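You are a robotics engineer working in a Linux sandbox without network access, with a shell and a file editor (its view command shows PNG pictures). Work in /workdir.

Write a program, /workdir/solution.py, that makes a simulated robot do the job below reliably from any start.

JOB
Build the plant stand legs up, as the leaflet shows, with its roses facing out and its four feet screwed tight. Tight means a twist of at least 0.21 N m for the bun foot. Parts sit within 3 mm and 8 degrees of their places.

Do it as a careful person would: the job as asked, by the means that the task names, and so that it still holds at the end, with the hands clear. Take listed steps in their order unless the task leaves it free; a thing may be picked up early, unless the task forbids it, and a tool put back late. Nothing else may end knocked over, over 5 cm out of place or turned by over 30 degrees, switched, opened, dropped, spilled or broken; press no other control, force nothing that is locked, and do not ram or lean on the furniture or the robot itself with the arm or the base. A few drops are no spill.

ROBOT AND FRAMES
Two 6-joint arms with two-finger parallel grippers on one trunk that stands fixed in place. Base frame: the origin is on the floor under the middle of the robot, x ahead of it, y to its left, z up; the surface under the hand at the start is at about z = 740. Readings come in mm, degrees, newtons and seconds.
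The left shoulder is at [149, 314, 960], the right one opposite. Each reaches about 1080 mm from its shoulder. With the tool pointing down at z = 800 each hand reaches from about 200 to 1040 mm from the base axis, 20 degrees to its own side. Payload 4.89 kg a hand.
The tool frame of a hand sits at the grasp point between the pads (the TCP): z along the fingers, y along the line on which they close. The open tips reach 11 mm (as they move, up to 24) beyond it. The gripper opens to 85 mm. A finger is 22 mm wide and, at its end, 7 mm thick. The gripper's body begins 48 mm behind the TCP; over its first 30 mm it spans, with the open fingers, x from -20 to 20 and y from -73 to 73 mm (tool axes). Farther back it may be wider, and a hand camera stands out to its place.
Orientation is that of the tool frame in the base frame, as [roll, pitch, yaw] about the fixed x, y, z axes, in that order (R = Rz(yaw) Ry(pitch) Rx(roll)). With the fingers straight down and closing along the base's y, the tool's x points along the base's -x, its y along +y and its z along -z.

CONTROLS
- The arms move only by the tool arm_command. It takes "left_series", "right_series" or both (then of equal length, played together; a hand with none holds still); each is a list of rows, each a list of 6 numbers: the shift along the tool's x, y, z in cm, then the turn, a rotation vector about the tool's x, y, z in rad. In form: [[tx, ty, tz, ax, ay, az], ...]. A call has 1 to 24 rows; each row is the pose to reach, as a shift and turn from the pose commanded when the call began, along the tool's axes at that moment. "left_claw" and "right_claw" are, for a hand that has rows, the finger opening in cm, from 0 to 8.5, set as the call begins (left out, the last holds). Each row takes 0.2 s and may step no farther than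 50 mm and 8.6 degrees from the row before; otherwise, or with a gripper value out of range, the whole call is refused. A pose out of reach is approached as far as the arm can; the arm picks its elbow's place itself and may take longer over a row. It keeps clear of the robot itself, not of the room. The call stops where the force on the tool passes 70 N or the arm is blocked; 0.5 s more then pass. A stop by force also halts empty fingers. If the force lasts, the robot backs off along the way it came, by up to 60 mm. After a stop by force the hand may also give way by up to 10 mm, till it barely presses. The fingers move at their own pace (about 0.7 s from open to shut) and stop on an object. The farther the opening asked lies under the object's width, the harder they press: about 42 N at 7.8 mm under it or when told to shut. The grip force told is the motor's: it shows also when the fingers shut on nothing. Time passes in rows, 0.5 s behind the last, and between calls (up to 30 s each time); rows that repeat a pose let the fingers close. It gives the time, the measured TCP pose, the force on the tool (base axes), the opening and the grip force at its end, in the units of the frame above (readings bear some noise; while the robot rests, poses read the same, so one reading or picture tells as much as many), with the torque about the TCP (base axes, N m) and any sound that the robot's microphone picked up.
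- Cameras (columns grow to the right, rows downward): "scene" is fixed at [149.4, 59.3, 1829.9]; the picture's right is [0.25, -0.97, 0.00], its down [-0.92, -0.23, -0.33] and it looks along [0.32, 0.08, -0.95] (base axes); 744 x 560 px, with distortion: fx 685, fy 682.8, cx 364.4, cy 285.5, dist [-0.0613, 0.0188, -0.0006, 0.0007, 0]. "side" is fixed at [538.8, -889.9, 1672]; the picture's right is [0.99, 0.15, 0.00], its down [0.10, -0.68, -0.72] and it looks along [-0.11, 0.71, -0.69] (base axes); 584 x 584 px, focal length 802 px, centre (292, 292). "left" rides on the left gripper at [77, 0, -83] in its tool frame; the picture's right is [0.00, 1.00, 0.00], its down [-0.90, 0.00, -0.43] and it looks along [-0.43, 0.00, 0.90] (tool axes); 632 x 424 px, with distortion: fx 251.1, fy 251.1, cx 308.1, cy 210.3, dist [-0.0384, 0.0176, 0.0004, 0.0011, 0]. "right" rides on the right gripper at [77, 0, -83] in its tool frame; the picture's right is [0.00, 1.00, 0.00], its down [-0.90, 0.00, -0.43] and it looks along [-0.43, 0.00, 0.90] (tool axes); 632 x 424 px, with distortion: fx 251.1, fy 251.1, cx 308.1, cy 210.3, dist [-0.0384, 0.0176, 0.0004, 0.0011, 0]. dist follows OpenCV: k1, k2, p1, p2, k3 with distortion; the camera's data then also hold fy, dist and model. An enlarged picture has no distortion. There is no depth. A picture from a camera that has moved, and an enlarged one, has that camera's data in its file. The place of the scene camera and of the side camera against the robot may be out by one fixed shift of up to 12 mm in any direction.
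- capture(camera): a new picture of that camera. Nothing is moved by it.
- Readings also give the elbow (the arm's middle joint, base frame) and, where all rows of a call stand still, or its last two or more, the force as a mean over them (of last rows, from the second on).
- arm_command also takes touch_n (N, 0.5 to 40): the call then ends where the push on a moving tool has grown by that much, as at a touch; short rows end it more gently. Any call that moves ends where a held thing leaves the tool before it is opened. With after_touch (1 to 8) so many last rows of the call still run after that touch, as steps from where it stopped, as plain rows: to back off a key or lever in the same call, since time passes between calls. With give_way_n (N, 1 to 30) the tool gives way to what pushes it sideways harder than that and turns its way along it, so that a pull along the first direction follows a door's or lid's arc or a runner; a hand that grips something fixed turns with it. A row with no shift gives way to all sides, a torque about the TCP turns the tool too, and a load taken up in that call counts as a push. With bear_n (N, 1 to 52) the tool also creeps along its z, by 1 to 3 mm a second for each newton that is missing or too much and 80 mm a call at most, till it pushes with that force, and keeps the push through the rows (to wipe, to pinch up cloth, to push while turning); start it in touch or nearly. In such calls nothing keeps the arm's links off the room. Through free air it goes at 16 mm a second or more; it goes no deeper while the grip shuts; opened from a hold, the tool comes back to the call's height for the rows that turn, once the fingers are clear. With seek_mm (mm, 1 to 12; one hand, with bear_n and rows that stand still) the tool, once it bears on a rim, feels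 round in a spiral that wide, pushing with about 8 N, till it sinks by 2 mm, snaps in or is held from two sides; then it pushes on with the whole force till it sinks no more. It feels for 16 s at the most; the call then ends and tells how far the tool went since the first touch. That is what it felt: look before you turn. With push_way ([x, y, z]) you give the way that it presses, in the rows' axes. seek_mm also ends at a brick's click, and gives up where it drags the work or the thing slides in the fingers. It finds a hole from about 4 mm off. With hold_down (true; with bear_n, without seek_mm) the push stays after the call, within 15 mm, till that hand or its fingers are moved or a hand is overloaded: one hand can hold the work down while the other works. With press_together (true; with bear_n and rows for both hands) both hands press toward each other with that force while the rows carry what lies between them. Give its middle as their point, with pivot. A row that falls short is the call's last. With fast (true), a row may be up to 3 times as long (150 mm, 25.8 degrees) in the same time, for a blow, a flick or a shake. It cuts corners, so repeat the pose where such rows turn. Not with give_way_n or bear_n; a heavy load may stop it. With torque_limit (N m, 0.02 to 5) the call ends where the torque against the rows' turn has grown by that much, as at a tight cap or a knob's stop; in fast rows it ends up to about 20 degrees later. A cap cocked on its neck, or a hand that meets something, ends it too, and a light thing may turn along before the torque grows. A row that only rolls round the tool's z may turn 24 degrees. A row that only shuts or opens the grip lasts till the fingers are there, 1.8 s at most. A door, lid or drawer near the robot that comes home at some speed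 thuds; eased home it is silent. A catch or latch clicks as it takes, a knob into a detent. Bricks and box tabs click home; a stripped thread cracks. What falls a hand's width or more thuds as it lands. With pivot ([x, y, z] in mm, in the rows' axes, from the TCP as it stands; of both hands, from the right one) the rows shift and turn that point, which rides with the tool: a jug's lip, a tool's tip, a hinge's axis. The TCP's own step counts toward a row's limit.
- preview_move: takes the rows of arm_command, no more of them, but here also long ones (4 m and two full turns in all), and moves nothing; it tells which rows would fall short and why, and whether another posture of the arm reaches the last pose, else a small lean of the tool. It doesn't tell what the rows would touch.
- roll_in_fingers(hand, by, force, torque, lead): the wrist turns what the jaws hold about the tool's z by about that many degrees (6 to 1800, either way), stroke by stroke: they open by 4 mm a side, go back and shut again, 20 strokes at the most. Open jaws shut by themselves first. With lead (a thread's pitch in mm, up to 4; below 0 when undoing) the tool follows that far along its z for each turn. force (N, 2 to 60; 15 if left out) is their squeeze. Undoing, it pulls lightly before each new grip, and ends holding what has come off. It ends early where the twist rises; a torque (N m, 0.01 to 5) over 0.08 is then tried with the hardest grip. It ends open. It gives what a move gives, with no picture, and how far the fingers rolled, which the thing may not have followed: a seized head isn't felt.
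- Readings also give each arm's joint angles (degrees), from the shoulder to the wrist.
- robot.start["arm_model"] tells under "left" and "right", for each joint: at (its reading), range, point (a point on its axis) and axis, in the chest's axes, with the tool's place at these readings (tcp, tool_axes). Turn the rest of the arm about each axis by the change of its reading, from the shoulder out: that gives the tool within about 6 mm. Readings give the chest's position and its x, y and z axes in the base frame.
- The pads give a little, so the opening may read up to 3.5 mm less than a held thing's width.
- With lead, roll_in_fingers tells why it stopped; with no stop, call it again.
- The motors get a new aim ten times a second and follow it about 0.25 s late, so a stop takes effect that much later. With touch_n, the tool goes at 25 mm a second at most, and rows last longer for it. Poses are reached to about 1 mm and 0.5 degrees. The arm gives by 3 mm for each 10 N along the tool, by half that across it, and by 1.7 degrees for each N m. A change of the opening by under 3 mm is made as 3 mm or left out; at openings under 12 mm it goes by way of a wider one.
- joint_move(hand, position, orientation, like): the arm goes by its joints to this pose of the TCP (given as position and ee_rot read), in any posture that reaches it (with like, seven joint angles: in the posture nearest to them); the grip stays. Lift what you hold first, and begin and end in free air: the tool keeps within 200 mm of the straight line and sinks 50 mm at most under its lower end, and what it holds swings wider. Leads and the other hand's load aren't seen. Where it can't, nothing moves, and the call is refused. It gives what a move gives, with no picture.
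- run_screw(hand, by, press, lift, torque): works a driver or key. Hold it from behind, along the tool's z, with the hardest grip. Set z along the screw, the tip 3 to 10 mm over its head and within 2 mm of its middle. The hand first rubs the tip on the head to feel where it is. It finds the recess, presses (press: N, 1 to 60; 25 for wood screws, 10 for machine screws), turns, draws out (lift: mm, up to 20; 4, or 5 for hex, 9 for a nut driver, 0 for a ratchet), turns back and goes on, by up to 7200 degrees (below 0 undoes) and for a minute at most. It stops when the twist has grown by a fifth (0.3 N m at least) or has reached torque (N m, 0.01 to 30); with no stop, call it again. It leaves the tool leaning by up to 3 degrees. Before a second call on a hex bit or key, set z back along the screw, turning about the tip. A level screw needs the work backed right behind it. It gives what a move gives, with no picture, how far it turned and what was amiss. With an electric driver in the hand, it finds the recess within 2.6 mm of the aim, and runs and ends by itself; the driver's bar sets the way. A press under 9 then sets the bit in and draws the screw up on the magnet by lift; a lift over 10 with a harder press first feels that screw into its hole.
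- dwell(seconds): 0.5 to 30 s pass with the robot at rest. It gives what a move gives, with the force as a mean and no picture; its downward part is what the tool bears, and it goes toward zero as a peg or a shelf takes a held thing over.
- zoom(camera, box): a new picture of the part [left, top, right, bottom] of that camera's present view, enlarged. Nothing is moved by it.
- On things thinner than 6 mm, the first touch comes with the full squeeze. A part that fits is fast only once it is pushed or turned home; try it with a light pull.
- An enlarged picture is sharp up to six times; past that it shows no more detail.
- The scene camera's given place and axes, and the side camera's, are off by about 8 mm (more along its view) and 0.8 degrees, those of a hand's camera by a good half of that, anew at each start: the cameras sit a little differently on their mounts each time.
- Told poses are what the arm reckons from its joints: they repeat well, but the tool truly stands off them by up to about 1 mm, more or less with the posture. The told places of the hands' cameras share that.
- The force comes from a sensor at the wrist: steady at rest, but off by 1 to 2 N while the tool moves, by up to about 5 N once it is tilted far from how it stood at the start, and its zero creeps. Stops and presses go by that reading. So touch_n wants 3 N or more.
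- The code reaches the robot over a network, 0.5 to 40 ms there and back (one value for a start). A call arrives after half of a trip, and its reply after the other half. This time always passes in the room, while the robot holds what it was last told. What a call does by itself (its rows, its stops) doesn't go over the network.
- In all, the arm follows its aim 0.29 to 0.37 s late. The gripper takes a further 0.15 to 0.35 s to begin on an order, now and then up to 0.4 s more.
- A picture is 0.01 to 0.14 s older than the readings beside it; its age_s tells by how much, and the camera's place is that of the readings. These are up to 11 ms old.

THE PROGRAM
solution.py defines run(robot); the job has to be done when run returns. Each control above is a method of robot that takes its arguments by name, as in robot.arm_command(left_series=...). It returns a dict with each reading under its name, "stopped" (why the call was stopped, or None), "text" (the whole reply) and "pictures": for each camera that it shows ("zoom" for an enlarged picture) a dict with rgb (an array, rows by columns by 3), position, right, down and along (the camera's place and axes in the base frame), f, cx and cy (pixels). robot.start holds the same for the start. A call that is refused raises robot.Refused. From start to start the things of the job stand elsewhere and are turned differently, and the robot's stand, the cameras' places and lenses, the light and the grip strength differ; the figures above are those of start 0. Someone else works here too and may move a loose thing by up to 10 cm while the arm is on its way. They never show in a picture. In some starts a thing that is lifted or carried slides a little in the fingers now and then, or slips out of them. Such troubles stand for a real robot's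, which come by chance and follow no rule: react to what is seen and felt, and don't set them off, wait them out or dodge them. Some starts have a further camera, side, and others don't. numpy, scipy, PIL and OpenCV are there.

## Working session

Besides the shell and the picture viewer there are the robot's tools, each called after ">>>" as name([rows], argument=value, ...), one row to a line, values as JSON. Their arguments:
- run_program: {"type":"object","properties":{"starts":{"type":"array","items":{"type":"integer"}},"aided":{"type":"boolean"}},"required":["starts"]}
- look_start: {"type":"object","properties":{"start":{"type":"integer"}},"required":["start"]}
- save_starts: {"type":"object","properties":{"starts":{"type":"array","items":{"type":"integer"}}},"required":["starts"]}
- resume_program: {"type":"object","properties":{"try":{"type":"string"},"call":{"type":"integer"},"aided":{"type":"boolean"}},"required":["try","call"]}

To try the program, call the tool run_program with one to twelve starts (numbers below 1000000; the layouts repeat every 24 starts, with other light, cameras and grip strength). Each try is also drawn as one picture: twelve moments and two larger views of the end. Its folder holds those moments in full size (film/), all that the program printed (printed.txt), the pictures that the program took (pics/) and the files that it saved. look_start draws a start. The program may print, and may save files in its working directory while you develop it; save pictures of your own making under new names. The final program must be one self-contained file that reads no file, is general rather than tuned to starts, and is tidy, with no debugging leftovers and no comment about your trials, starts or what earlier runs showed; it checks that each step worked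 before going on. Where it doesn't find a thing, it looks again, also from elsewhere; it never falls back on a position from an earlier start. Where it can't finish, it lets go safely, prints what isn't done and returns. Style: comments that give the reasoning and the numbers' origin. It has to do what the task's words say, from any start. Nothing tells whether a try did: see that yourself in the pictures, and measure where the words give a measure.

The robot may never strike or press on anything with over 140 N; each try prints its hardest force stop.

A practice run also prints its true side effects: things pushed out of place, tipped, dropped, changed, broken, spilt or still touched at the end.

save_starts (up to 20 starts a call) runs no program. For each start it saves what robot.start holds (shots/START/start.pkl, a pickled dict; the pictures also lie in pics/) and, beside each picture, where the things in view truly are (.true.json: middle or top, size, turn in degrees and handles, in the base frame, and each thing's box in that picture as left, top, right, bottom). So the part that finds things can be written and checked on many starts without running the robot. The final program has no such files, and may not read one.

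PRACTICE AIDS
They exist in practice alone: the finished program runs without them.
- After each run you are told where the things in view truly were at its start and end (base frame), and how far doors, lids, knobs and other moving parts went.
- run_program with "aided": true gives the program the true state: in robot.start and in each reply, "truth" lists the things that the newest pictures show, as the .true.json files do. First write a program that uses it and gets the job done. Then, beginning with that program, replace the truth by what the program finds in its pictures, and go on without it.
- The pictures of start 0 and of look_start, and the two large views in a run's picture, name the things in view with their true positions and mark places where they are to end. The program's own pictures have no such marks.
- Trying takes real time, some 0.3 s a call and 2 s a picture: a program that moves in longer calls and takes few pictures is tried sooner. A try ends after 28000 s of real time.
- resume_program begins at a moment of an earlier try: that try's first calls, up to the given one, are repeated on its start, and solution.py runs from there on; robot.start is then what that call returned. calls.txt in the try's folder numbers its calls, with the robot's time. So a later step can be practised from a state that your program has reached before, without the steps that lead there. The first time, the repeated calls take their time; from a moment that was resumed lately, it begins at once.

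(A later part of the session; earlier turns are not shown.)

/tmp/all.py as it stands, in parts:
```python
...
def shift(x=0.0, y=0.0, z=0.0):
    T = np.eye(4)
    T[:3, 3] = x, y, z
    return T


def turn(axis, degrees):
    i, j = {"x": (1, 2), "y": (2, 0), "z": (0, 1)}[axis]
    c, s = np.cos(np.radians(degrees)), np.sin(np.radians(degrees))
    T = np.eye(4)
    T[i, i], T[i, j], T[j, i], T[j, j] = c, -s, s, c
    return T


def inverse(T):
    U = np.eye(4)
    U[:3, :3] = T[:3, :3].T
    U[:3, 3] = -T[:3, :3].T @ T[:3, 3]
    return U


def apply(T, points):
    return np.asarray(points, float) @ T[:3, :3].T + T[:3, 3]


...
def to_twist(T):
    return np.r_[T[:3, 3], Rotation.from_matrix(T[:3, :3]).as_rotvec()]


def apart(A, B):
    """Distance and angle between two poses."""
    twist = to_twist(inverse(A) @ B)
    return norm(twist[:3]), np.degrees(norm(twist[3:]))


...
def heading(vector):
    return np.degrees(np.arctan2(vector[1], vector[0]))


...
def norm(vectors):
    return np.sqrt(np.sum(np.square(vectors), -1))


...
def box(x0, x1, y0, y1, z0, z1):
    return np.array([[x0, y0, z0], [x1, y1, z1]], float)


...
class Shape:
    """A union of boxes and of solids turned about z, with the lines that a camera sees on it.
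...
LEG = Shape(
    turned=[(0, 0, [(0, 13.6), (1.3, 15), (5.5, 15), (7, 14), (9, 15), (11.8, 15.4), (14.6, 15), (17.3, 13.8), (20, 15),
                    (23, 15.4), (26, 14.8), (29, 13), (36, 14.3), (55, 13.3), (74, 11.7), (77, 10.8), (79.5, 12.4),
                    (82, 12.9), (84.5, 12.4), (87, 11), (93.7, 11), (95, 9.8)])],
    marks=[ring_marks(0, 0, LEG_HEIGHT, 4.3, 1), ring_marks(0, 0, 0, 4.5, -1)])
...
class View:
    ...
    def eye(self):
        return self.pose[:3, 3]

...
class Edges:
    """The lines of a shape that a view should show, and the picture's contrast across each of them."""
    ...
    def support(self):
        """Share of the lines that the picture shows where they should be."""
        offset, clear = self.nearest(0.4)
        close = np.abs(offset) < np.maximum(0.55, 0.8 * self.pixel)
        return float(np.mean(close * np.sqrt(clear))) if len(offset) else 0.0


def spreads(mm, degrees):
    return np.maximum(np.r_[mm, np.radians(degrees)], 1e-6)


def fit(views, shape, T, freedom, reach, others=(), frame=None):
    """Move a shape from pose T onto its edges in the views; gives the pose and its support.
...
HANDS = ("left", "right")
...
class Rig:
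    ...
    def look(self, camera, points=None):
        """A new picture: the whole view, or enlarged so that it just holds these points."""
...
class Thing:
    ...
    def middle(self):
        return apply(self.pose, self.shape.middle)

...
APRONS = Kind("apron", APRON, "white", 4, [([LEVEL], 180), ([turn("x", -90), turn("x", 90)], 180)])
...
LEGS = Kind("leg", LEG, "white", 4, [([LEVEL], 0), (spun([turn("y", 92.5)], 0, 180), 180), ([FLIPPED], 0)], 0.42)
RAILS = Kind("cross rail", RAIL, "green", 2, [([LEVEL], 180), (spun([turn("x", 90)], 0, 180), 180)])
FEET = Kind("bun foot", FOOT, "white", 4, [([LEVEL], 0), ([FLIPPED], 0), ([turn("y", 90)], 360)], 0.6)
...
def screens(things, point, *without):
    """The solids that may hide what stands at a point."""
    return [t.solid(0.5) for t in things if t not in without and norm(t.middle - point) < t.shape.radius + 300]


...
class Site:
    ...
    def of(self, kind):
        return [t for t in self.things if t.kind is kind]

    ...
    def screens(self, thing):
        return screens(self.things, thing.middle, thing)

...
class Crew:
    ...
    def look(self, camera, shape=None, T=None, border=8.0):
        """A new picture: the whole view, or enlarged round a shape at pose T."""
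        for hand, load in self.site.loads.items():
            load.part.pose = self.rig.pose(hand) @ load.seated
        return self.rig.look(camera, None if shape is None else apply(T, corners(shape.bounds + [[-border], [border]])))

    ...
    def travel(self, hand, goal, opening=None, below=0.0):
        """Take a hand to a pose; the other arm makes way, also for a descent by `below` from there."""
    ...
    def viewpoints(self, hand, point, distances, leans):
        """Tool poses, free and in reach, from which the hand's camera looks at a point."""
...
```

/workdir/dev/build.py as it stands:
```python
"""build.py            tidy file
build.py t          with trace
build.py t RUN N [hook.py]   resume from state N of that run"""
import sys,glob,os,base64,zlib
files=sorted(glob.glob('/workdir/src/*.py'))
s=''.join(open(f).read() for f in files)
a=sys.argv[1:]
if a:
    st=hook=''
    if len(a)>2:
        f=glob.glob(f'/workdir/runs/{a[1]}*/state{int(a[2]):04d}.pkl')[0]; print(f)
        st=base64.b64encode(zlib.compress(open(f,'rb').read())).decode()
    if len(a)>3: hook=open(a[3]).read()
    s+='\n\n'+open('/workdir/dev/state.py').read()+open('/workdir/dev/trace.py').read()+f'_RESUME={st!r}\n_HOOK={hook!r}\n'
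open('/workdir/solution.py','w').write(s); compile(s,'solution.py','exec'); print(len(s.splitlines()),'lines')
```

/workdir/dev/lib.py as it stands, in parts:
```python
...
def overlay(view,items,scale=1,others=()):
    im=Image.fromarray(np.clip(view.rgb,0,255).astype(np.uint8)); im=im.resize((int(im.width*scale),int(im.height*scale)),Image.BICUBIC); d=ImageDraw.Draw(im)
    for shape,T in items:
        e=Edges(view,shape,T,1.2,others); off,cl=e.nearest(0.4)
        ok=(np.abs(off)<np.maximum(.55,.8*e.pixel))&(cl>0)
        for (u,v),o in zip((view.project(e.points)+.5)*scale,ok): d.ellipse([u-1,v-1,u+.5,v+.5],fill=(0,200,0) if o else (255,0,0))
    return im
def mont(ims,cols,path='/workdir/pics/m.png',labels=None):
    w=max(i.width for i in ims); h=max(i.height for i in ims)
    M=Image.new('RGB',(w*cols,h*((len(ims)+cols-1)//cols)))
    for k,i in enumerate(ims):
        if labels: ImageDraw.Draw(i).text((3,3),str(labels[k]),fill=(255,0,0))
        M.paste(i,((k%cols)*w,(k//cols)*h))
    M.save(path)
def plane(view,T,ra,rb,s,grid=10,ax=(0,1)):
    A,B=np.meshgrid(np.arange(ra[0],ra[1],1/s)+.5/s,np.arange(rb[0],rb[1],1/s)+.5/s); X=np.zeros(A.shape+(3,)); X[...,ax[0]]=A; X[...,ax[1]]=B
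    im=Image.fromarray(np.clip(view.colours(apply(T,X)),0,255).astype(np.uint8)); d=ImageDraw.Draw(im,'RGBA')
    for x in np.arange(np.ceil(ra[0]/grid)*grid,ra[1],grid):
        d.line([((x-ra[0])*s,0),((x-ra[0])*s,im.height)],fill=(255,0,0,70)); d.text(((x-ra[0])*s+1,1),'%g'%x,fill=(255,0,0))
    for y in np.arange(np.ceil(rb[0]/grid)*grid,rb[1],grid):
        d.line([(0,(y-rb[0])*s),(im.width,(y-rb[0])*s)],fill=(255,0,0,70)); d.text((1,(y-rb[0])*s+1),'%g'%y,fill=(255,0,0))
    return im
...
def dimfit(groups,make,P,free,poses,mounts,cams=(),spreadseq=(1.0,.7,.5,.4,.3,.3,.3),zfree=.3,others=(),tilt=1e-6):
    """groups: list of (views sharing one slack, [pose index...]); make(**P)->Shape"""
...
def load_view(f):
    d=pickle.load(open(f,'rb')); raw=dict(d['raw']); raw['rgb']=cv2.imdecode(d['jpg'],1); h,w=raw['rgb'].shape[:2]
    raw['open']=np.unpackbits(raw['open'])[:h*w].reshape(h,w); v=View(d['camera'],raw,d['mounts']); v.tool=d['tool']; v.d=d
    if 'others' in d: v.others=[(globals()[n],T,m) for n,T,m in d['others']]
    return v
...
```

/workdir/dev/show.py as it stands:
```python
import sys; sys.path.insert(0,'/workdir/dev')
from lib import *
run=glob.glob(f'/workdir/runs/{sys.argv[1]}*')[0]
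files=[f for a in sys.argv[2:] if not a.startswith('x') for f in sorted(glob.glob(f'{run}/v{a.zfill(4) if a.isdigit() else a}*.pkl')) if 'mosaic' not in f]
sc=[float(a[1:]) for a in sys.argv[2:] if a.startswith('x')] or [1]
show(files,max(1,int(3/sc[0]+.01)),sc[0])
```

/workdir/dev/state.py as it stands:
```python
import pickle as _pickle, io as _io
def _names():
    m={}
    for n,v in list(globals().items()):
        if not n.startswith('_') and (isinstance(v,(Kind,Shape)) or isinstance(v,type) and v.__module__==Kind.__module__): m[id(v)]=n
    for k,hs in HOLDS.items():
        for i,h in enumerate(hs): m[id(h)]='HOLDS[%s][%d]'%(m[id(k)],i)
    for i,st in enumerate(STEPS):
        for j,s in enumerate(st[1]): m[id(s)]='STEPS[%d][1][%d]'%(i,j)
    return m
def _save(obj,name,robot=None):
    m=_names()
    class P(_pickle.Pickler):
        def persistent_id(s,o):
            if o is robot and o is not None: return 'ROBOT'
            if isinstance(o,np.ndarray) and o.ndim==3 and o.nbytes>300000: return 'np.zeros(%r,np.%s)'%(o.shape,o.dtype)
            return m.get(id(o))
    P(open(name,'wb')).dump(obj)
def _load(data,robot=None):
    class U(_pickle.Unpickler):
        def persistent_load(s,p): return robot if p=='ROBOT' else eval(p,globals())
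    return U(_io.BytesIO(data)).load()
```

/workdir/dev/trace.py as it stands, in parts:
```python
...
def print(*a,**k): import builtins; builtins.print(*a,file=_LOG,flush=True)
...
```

View /workdir/pics/m.png

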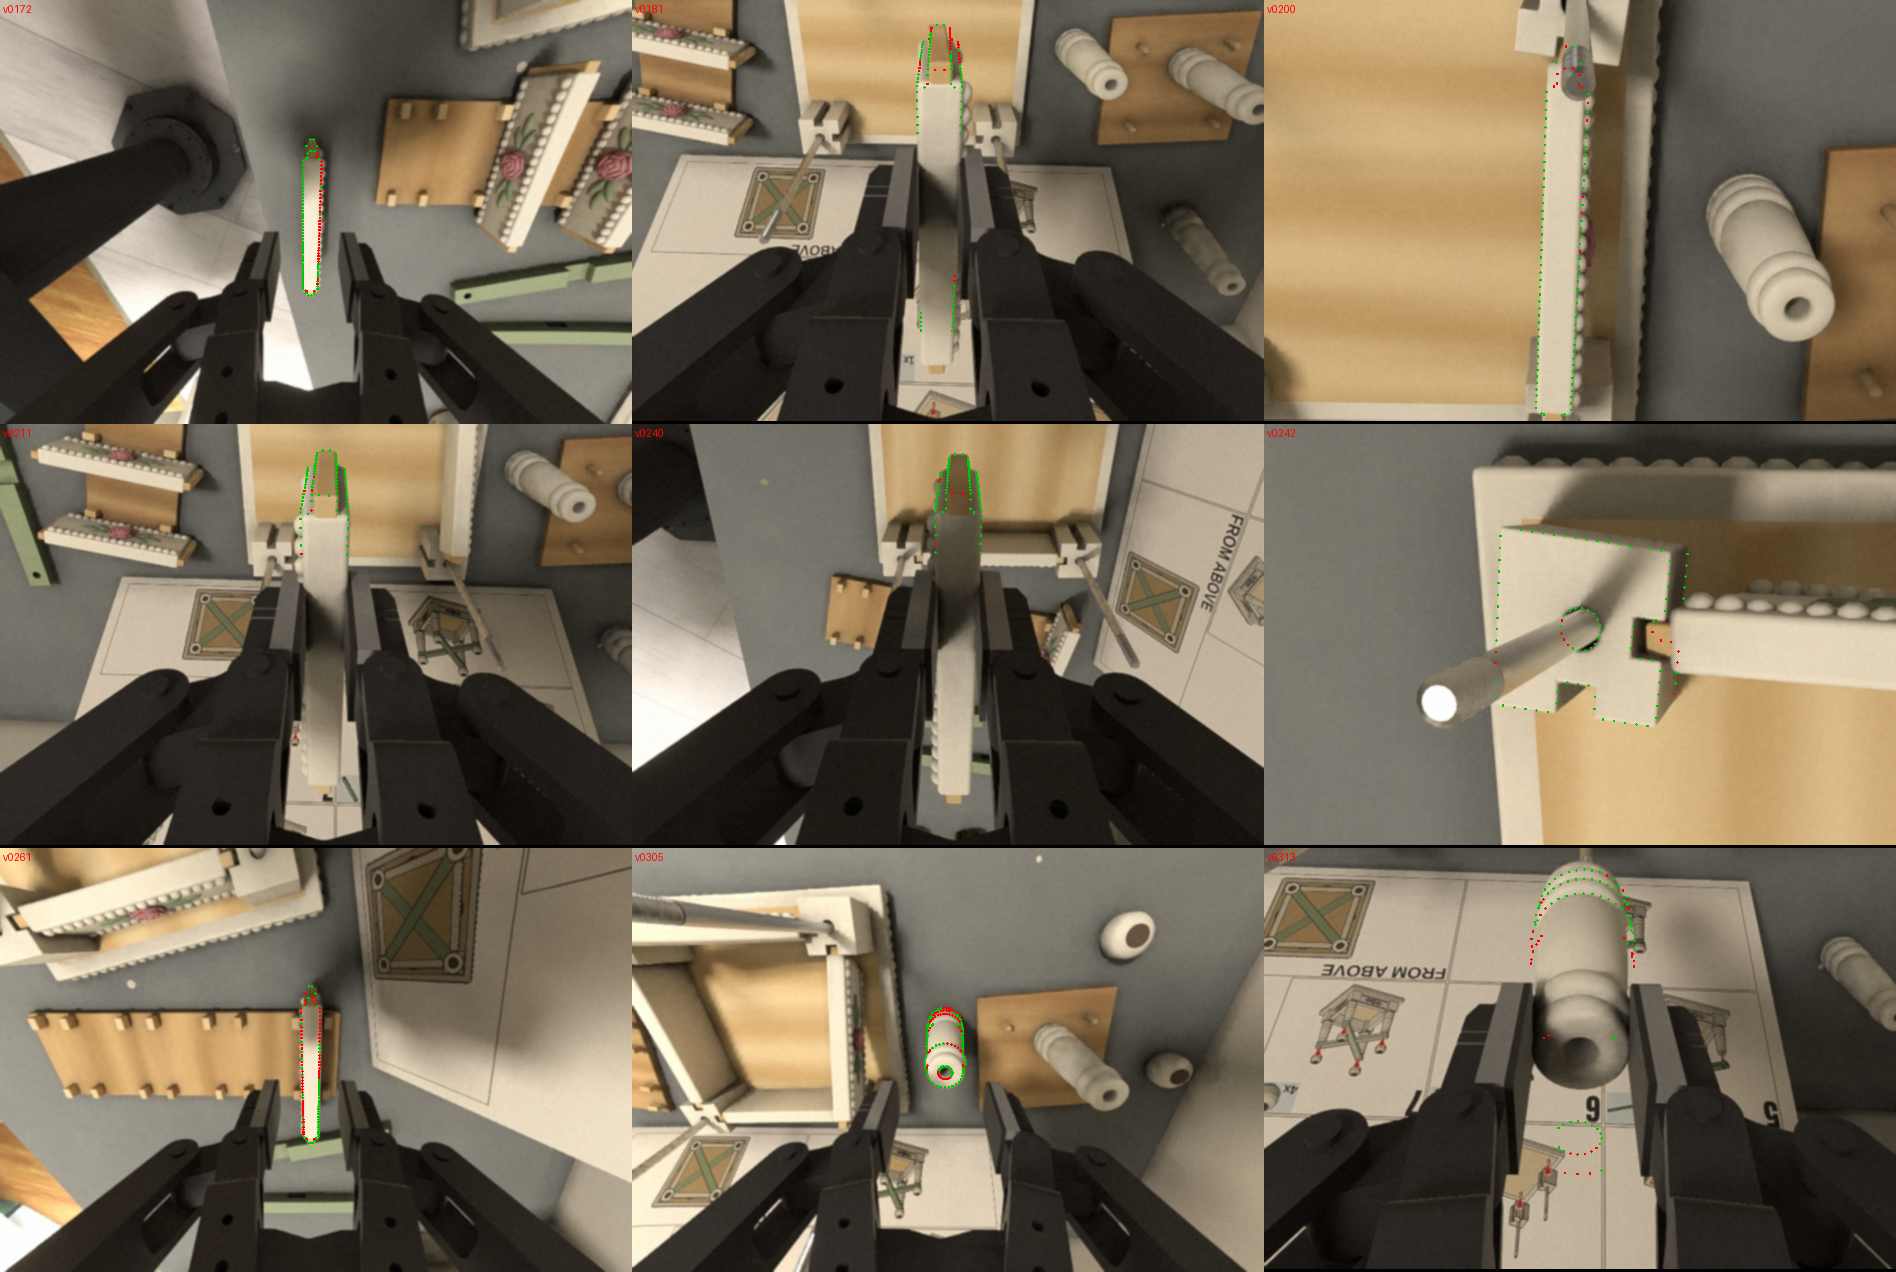

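```bash
cd /workdir; python3 - <<'EOF'
import sys; sys.path.insert(0,'/workdir/dev')
from lib import *
ims=[]
for n in (313,332,340,349,362):
    v=load_view(f'/workdir/runs/016_start5/v{n:04d}_LEG.pkl'); print(n,v.focal,v.tool[:3,3],to_twist(inverse(v.tool)@v.d['T']))
    ims.append(overlay(v,[(LEG,v.d['T'])],1))
ims.append(Image.open(sorted(glob.glob('/workdir/runs/016_start5/film/*'))[-1]).convert('RGB').resize((632,424)))
mont(ims,3)
EOF
ls runs/016_start5/film; sed -n 303,316p runs/016_start5/calls.txt
```

```text
313 [532. 532.] [ 770.09  311.4  1041.45] [ 4.97  0.38 80.78  3.13  0.   -0.09]
332 [520.4 520.4] [ 544.37 -215.91  884.13] [ 5.2   0.44 88.29  3.12  0.   -0.21]
340 [251.1 251.1] [ 544.67 -214.96  882.34] [ -2.62  -2.69 141.14  -3.14   0.     0.01]
349 [535.6 535.6] [ 766.86  312.52 1042.48] [-7.04  0.36 80.04  3.12 -0.    0.14]
362 [551.6 551.6] [ 768.42  313.71 1041.32] [ 0.97  1.36 79.77  3.12 -0.    0.01]
00_0s.png
01_21s.png
02_52s.png
03_77s.png
04_100s.png
05_131s.png
06_174s.png
07_221s.png
08_277s.png
09_348s.png
10_435s.png
11_520s.png
303 425.3 s zoom
304 430.8 s arm_command
305 430.8 s capture
306 431.7 s arm_command
307 434.7 s arm_command
308 436.7 s arm_command
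309 437.5 s arm_command
310 438.9 s arm_command
311 439.9 s arm_command
312 442.5 s arm_command
313 442.6 s zoom
314 442.7 s capture
315 443.6 s arm_command
316 445.0 s arm_command
```

View /workdir/pics/m.png

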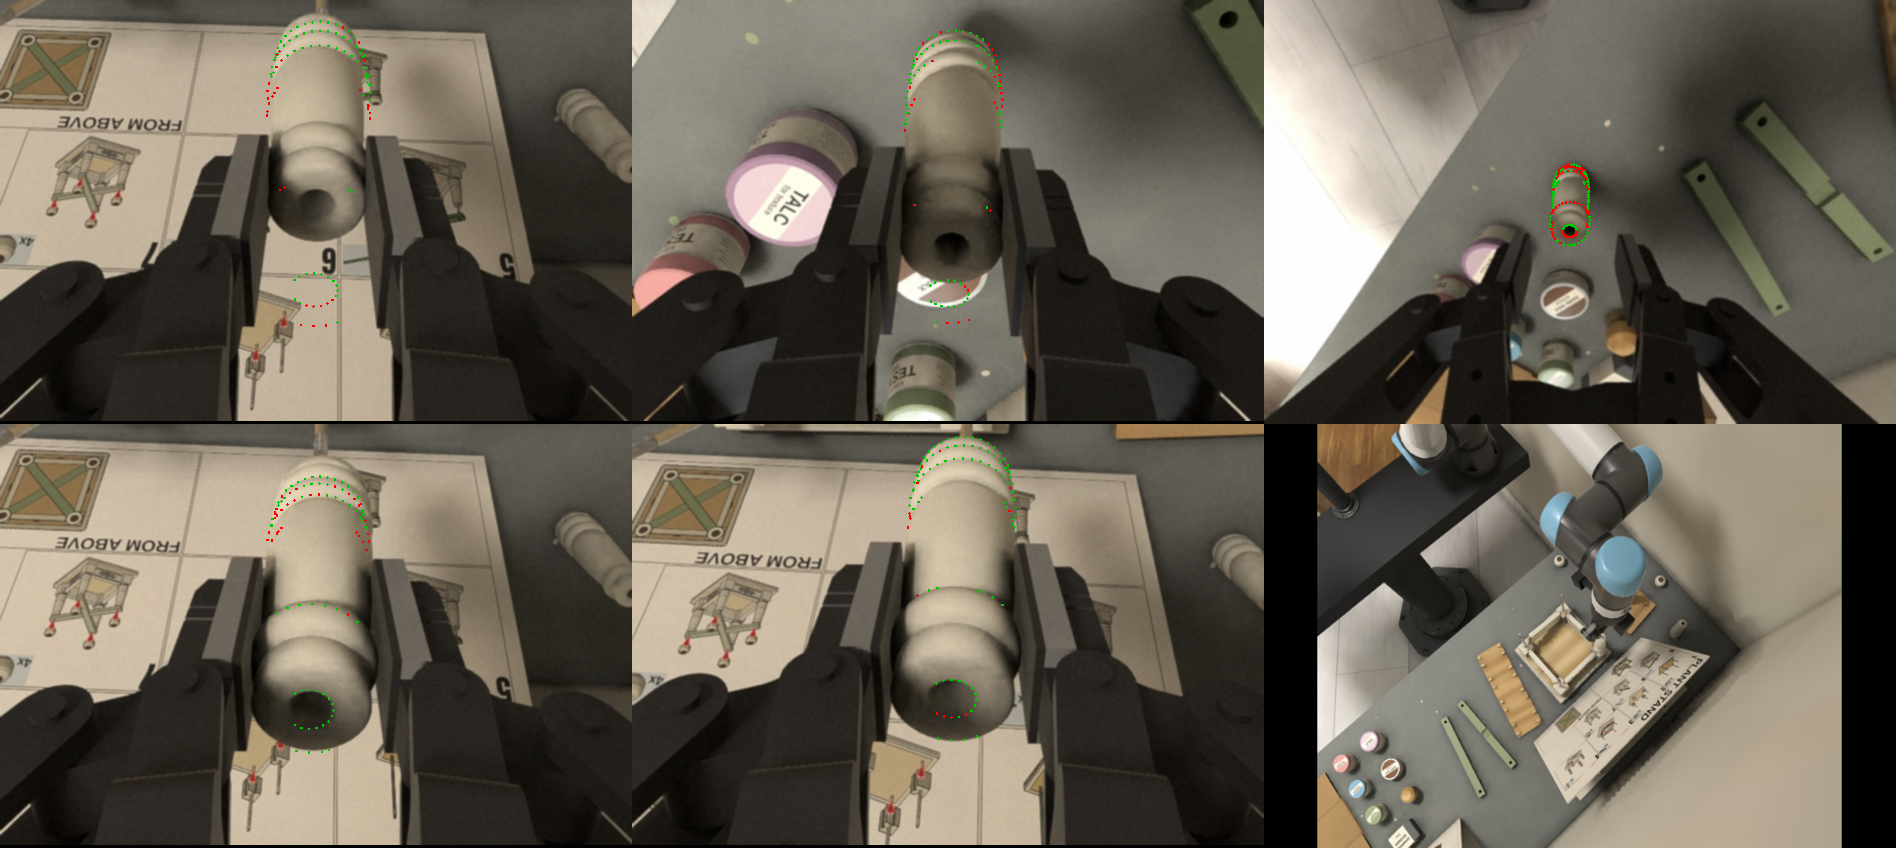

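```bash
cd /workdir; cat > /tmp/h.py <<'EOF'
site=b.site
def near(kind,p): return min(site.of(kind),key=lambda t:norm(t.middle[:2]-p))
for part,n,d in ((near(APRONS,[491,37]),4,210),(near(LEGS,[517,475]),3,210),(near(FEET,[744,595]),2,200),(near(RAILS,[727,-68]),2,230)):
    opts=[(h,T) for h in HANDS[::(1 if part.kind is not RAILS else -1)] for T in b.viewpoints(h,part.middle,(d,d+50),(20,35,50))]
    h=opts[0][0]; opts=[T for hh,T in opts if hh==h]
    opts.sort(key=lambda T:-T[2,2]+0*norm(T[:3,3]-part.middle))
    ch=opts[:1]
    while len(ch)<n: ch.append(max(opts,key=lambda T:min(apart(T,U)[1] for U in ch)+40*T[2,2]))
    for T in ch:
        try: b.travel(h,T,85)
        except Trouble: continue
        v=b.look(h,part.shape,part.pose,4)
        fit([v],part.shape,part.pose,spreads([2,2,1],[.2,.2,2]),4,site.screens(part))
EOF
python3 dev/build.py t 016 170 /tmp/h.py
```

```text
/workdir/runs/016_start5/state0170.pkl
2182 lines
```

>>> resume_program(try="016_start5", call=170)

```text
start 5: the program ran to its end; ended at 329 s after 30 calls; force stops 0; side effects: none; picture: runs/017_start5/film.png
truly, at the start (base frame, mm): stand top middle [702.0, 240.0, 828.0], turned -88.0 degrees; corner block middle [503.0, 253.0, 760.0], turned -82.0 degrees; rose apron middle [491.0, 37.0, 760.0], turned 80.0 degrees; turned leg middle [705.0, 380.0, 787.0], turned -171.0 degrees; corner block middle [624.0, 451.0, 760.0], turned 17.0 degrees; rose apron middle [640.0, 60.0, 766.0], turned -100.0 degrees; turned leg middle [517.0, 475.0, 787.0], turned -51.0 degrees; corner block middle [562.0, 390.0, 760.0], turned 32.0 degrees; rose apron middle [708.0, 48.0, 766.0], turned -100.0 degrees; turned leg middle [714.0, 475.0, 796.0], turned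 165.0 degrees; corner block middle [505.0, 323.0, 760.0], turned -73.0 degrees; rose apron middle [777.0, 35.0, 766.0], turned -100.0 degrees; turned leg middle [881.0, 521.0, 787.0], turned -90.0 degrees; cross rail middle [727.0, -68.0, 746.0], turned 4.0 degrees; cross rail middle [729.0, -152.0, 746.0], turned -9.0 degrees; bun foot middle [744.0, 595.0, 753.0], turned 155.0 degrees
truly, at the end (base frame, mm): stand top middle [702.0, 240.0, 828.0], turned -88.0 degrees; corner block middle [628.0, 309.0, 776.0], turned -88.0 degrees; rose apron middle [491.0, 37.0, 760.0], turned 80.0 degrees; turned leg middle [705.0, 380.0, 787.0], turned -171.0 degrees; corner block middle [632.0, 165.0, 776.0], turned 2.0 degrees; rose apron middle [640.0, 60.0, 766.0], turned -100.0 degrees; turned leg middle [517.0, 475.0, 787.0], turned -51.0 degrees; corner block middle [776.0, 171.0, 776.0], turned 92.0 degrees; rose apron middle [708.0, 48.0, 766.0], turned -100.0 degrees; turned leg middle [714.0, 475.0, 796.0], turned 165.0 degrees; corner block middle [771.0, 314.0, 776.0], turned -178.0 degrees; rose apron middle [777.0, 35.0, 766.0], turned -100.0 degrees; turned leg middle [881.0, 521.0, 787.0], turned -90.0 degrees; cross rail middle [727.0, -68.0, 746.0], turned 4.0 degrees; cross rail middle [729.0, -152.0, 746.0], turned -9.0 degrees; bun foot middle [744.0, 595.0, 753.0], turned 155.0 degrees
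```

```bash
cd /workdir; cat runs/017*/log.txt; python3 dev/show.py 017 '*' x1
```

```text
 333 c172    fit APRON 0.75 [ 0.8 -0.6  0.2 -0.1 -0.1  0.2]
 340 c176    fit APRON 0.71 [ 1.5  0.9 -0.5 -0.   0.  -0.1]
 344 c179    fit APRON 0.79 [-0.1  1.2  0.4  0.  -0.   0.2]
 348 c181    fit APRON 0.85 [ 0.9 -0.  -0.3 -0.   0.  -0.1]
 352 c184    fit LEG 0.74 [-0.1  2.3 -0.5  0.   0.  -0. ]
 355 c186    fit LEG 0.82 [ 0.4 -1.7  0.4 -0.   0.1  0. ]
 359 c189    fit LEG 0.79 [-2.2  0.4  0.7 -0.  -0.1  0. ]
 363 c191    fit FOOT 0.99 [-1.1  0.  -0.   0.  -0.  -0. ]
 364 c193    fit FOOT 0.99 [-1.3 -0.  -0.2  0.  -0.  -0. ]
 377 c197    fit RAIL 0.95 [ 0.1  0.8  0.   0.  -0.1  0. ]
 382 c200    fit RAIL 0.98 [ 0.4 -1.  -0.4  0.1  0.  -0.3]
 382 c200 end cpu 10
```

View /workdir/pics/m.png

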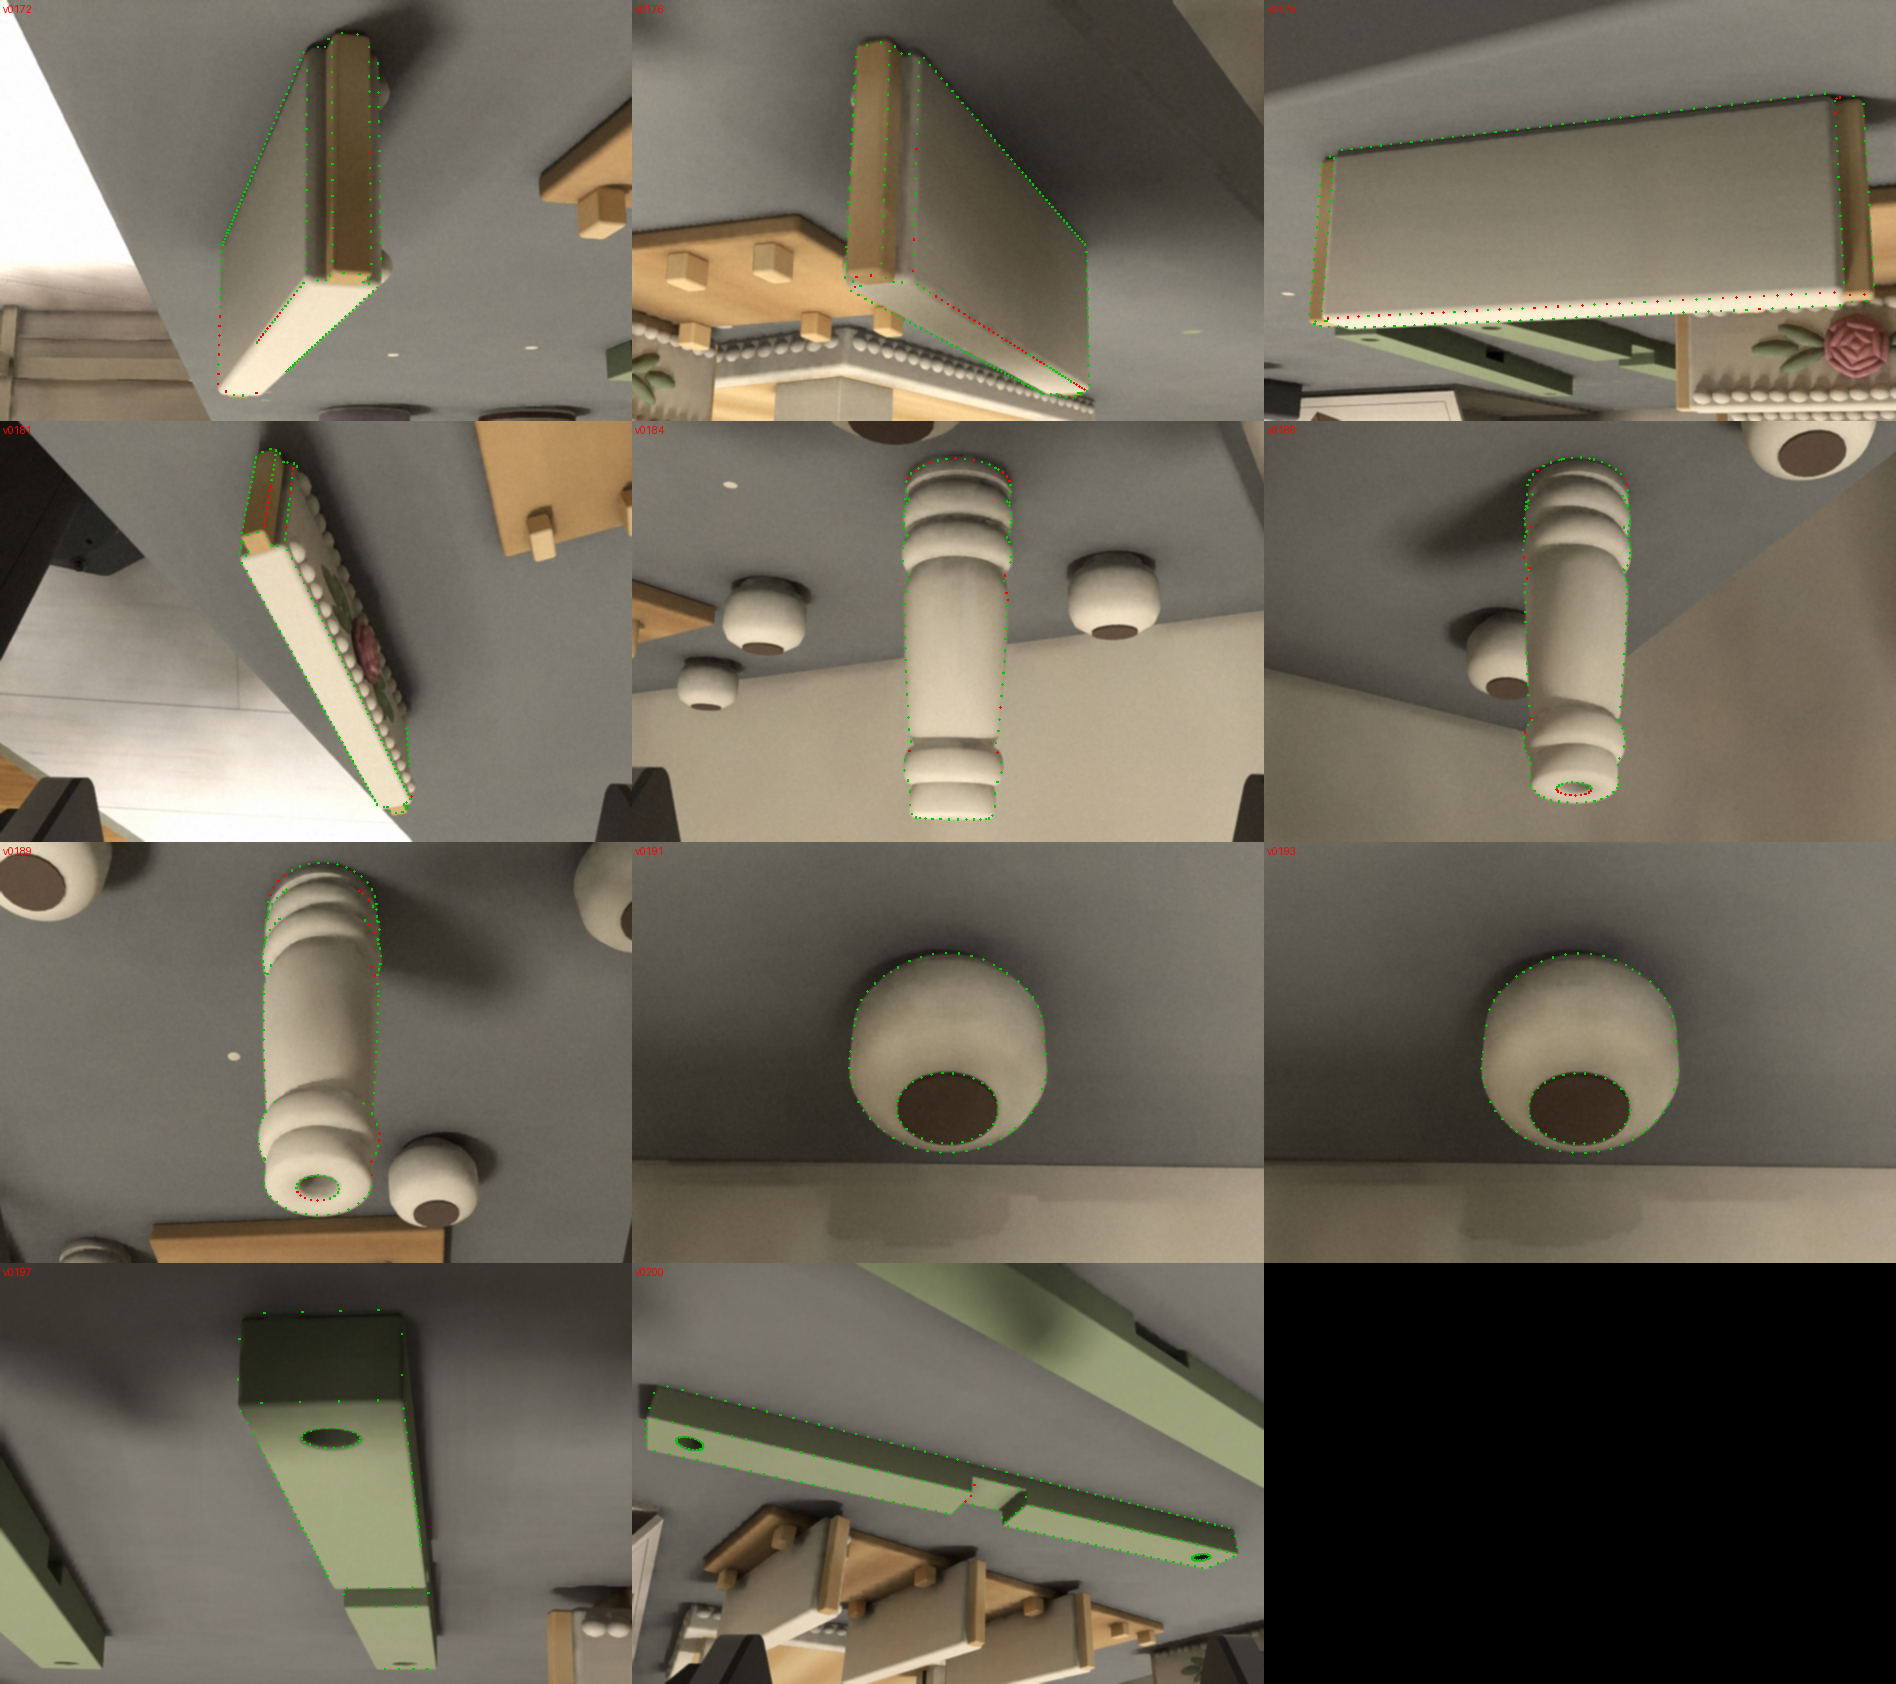

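```bash
cd /workdir; cat > /tmp/a.py <<'EOF'
import sys; sys.path.insert(0,'/workdir/dev')
from lib import *
R='/workdir/runs/017_start5/'
vs=[load_view(R+f'v{n:04d}_APRON.pkl') for n in (172,176,179,181)]
def mk(L,W,H,TL,TW,T0,T1,bev):
    return Shape(boxes=[box(-L,L,-W,W,0,H),box(-TL,TL,-TW,TW,T0,T1)],hidden=[box(-53, 53, -8.5, -5, 1.5, 7), box(-53, 53, -8.5, -5, 32, 37.5), box(-30, 30, -10, -5, 11, 28)],step=2.5,bevel=bev)
for bev in (.5,1.,1.5):
    poses=[v.d['T'].copy() for v in vs]
    for v in vs: v.slack=np.eye(4)
    P=dimfit([([v],[i]) for i,v in enumerate(vs)],mk,dict(L=55,W=6,H=39,TL=60,TW=3.1,T0=0.01,T1=38.9,bev=bev),['L','W','H','TL','TW','T1'],poses,vs[0].mounts,zfree=.5)
    S=mk(**P); print(bev,[round(Edges(v,S,T,1.2).support(),2) for v,T in zip(vs,poses)])
# leg profile pictures
ims=[]
for n in (184,186):
    v=load_view(R+f'v{n:04d}_LEG.pkl'); T=v.d['T']; e=apply(inverse(T),v.eye); print(e)
    F=T@turn('z',heading(e)+90)
    ims.append(plane(v,F,(-4,100),(-20,20),16,5,ax=(2,0)))
v=vs[2]; ims.append(plane(v,vs[2].d['T']@shift(y=3),(40,70),(-5,45),12,5,ax=(0,2)))
mont(ims,1)
EOF
python3 /tmp/a.py
```

```text
{'L': '54.67+-0.16', 'W': '5.92+-0.02', 'H': '38.87+-0.11', 'TL': '59.66+-0.17', 'TW': '3.12+-0.03', 'T1': '38.63+-0.12'} rms 0.113 607
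0.5 [0.76, 0.66, 0.8, 0.8]
{'L': '54.73+-0.16', 'W': '6.04+-0.02', 'H': '38.99+-0.11', 'TL': '59.71+-0.17', 'TW': '3.25+-0.03', 'T1': '38.78+-0.11'} rms 0.120 608
1.0 [0.71, 0.67, 0.81, 0.81]
{'L': '55.38+-0.18', 'W': '5.94+-0.04', 'H': '39.39+-0.12', 'TL': '60.57+-0.21', 'TW': '3.12+-0.05', 'T1': '39.11+-0.13'} rms 0.086 395
1.5 [0.75, 0.89, 0.98, 0.98]
[-100.63 -175.51  105.98]
[ 109.04 -189.67  179.61]
```

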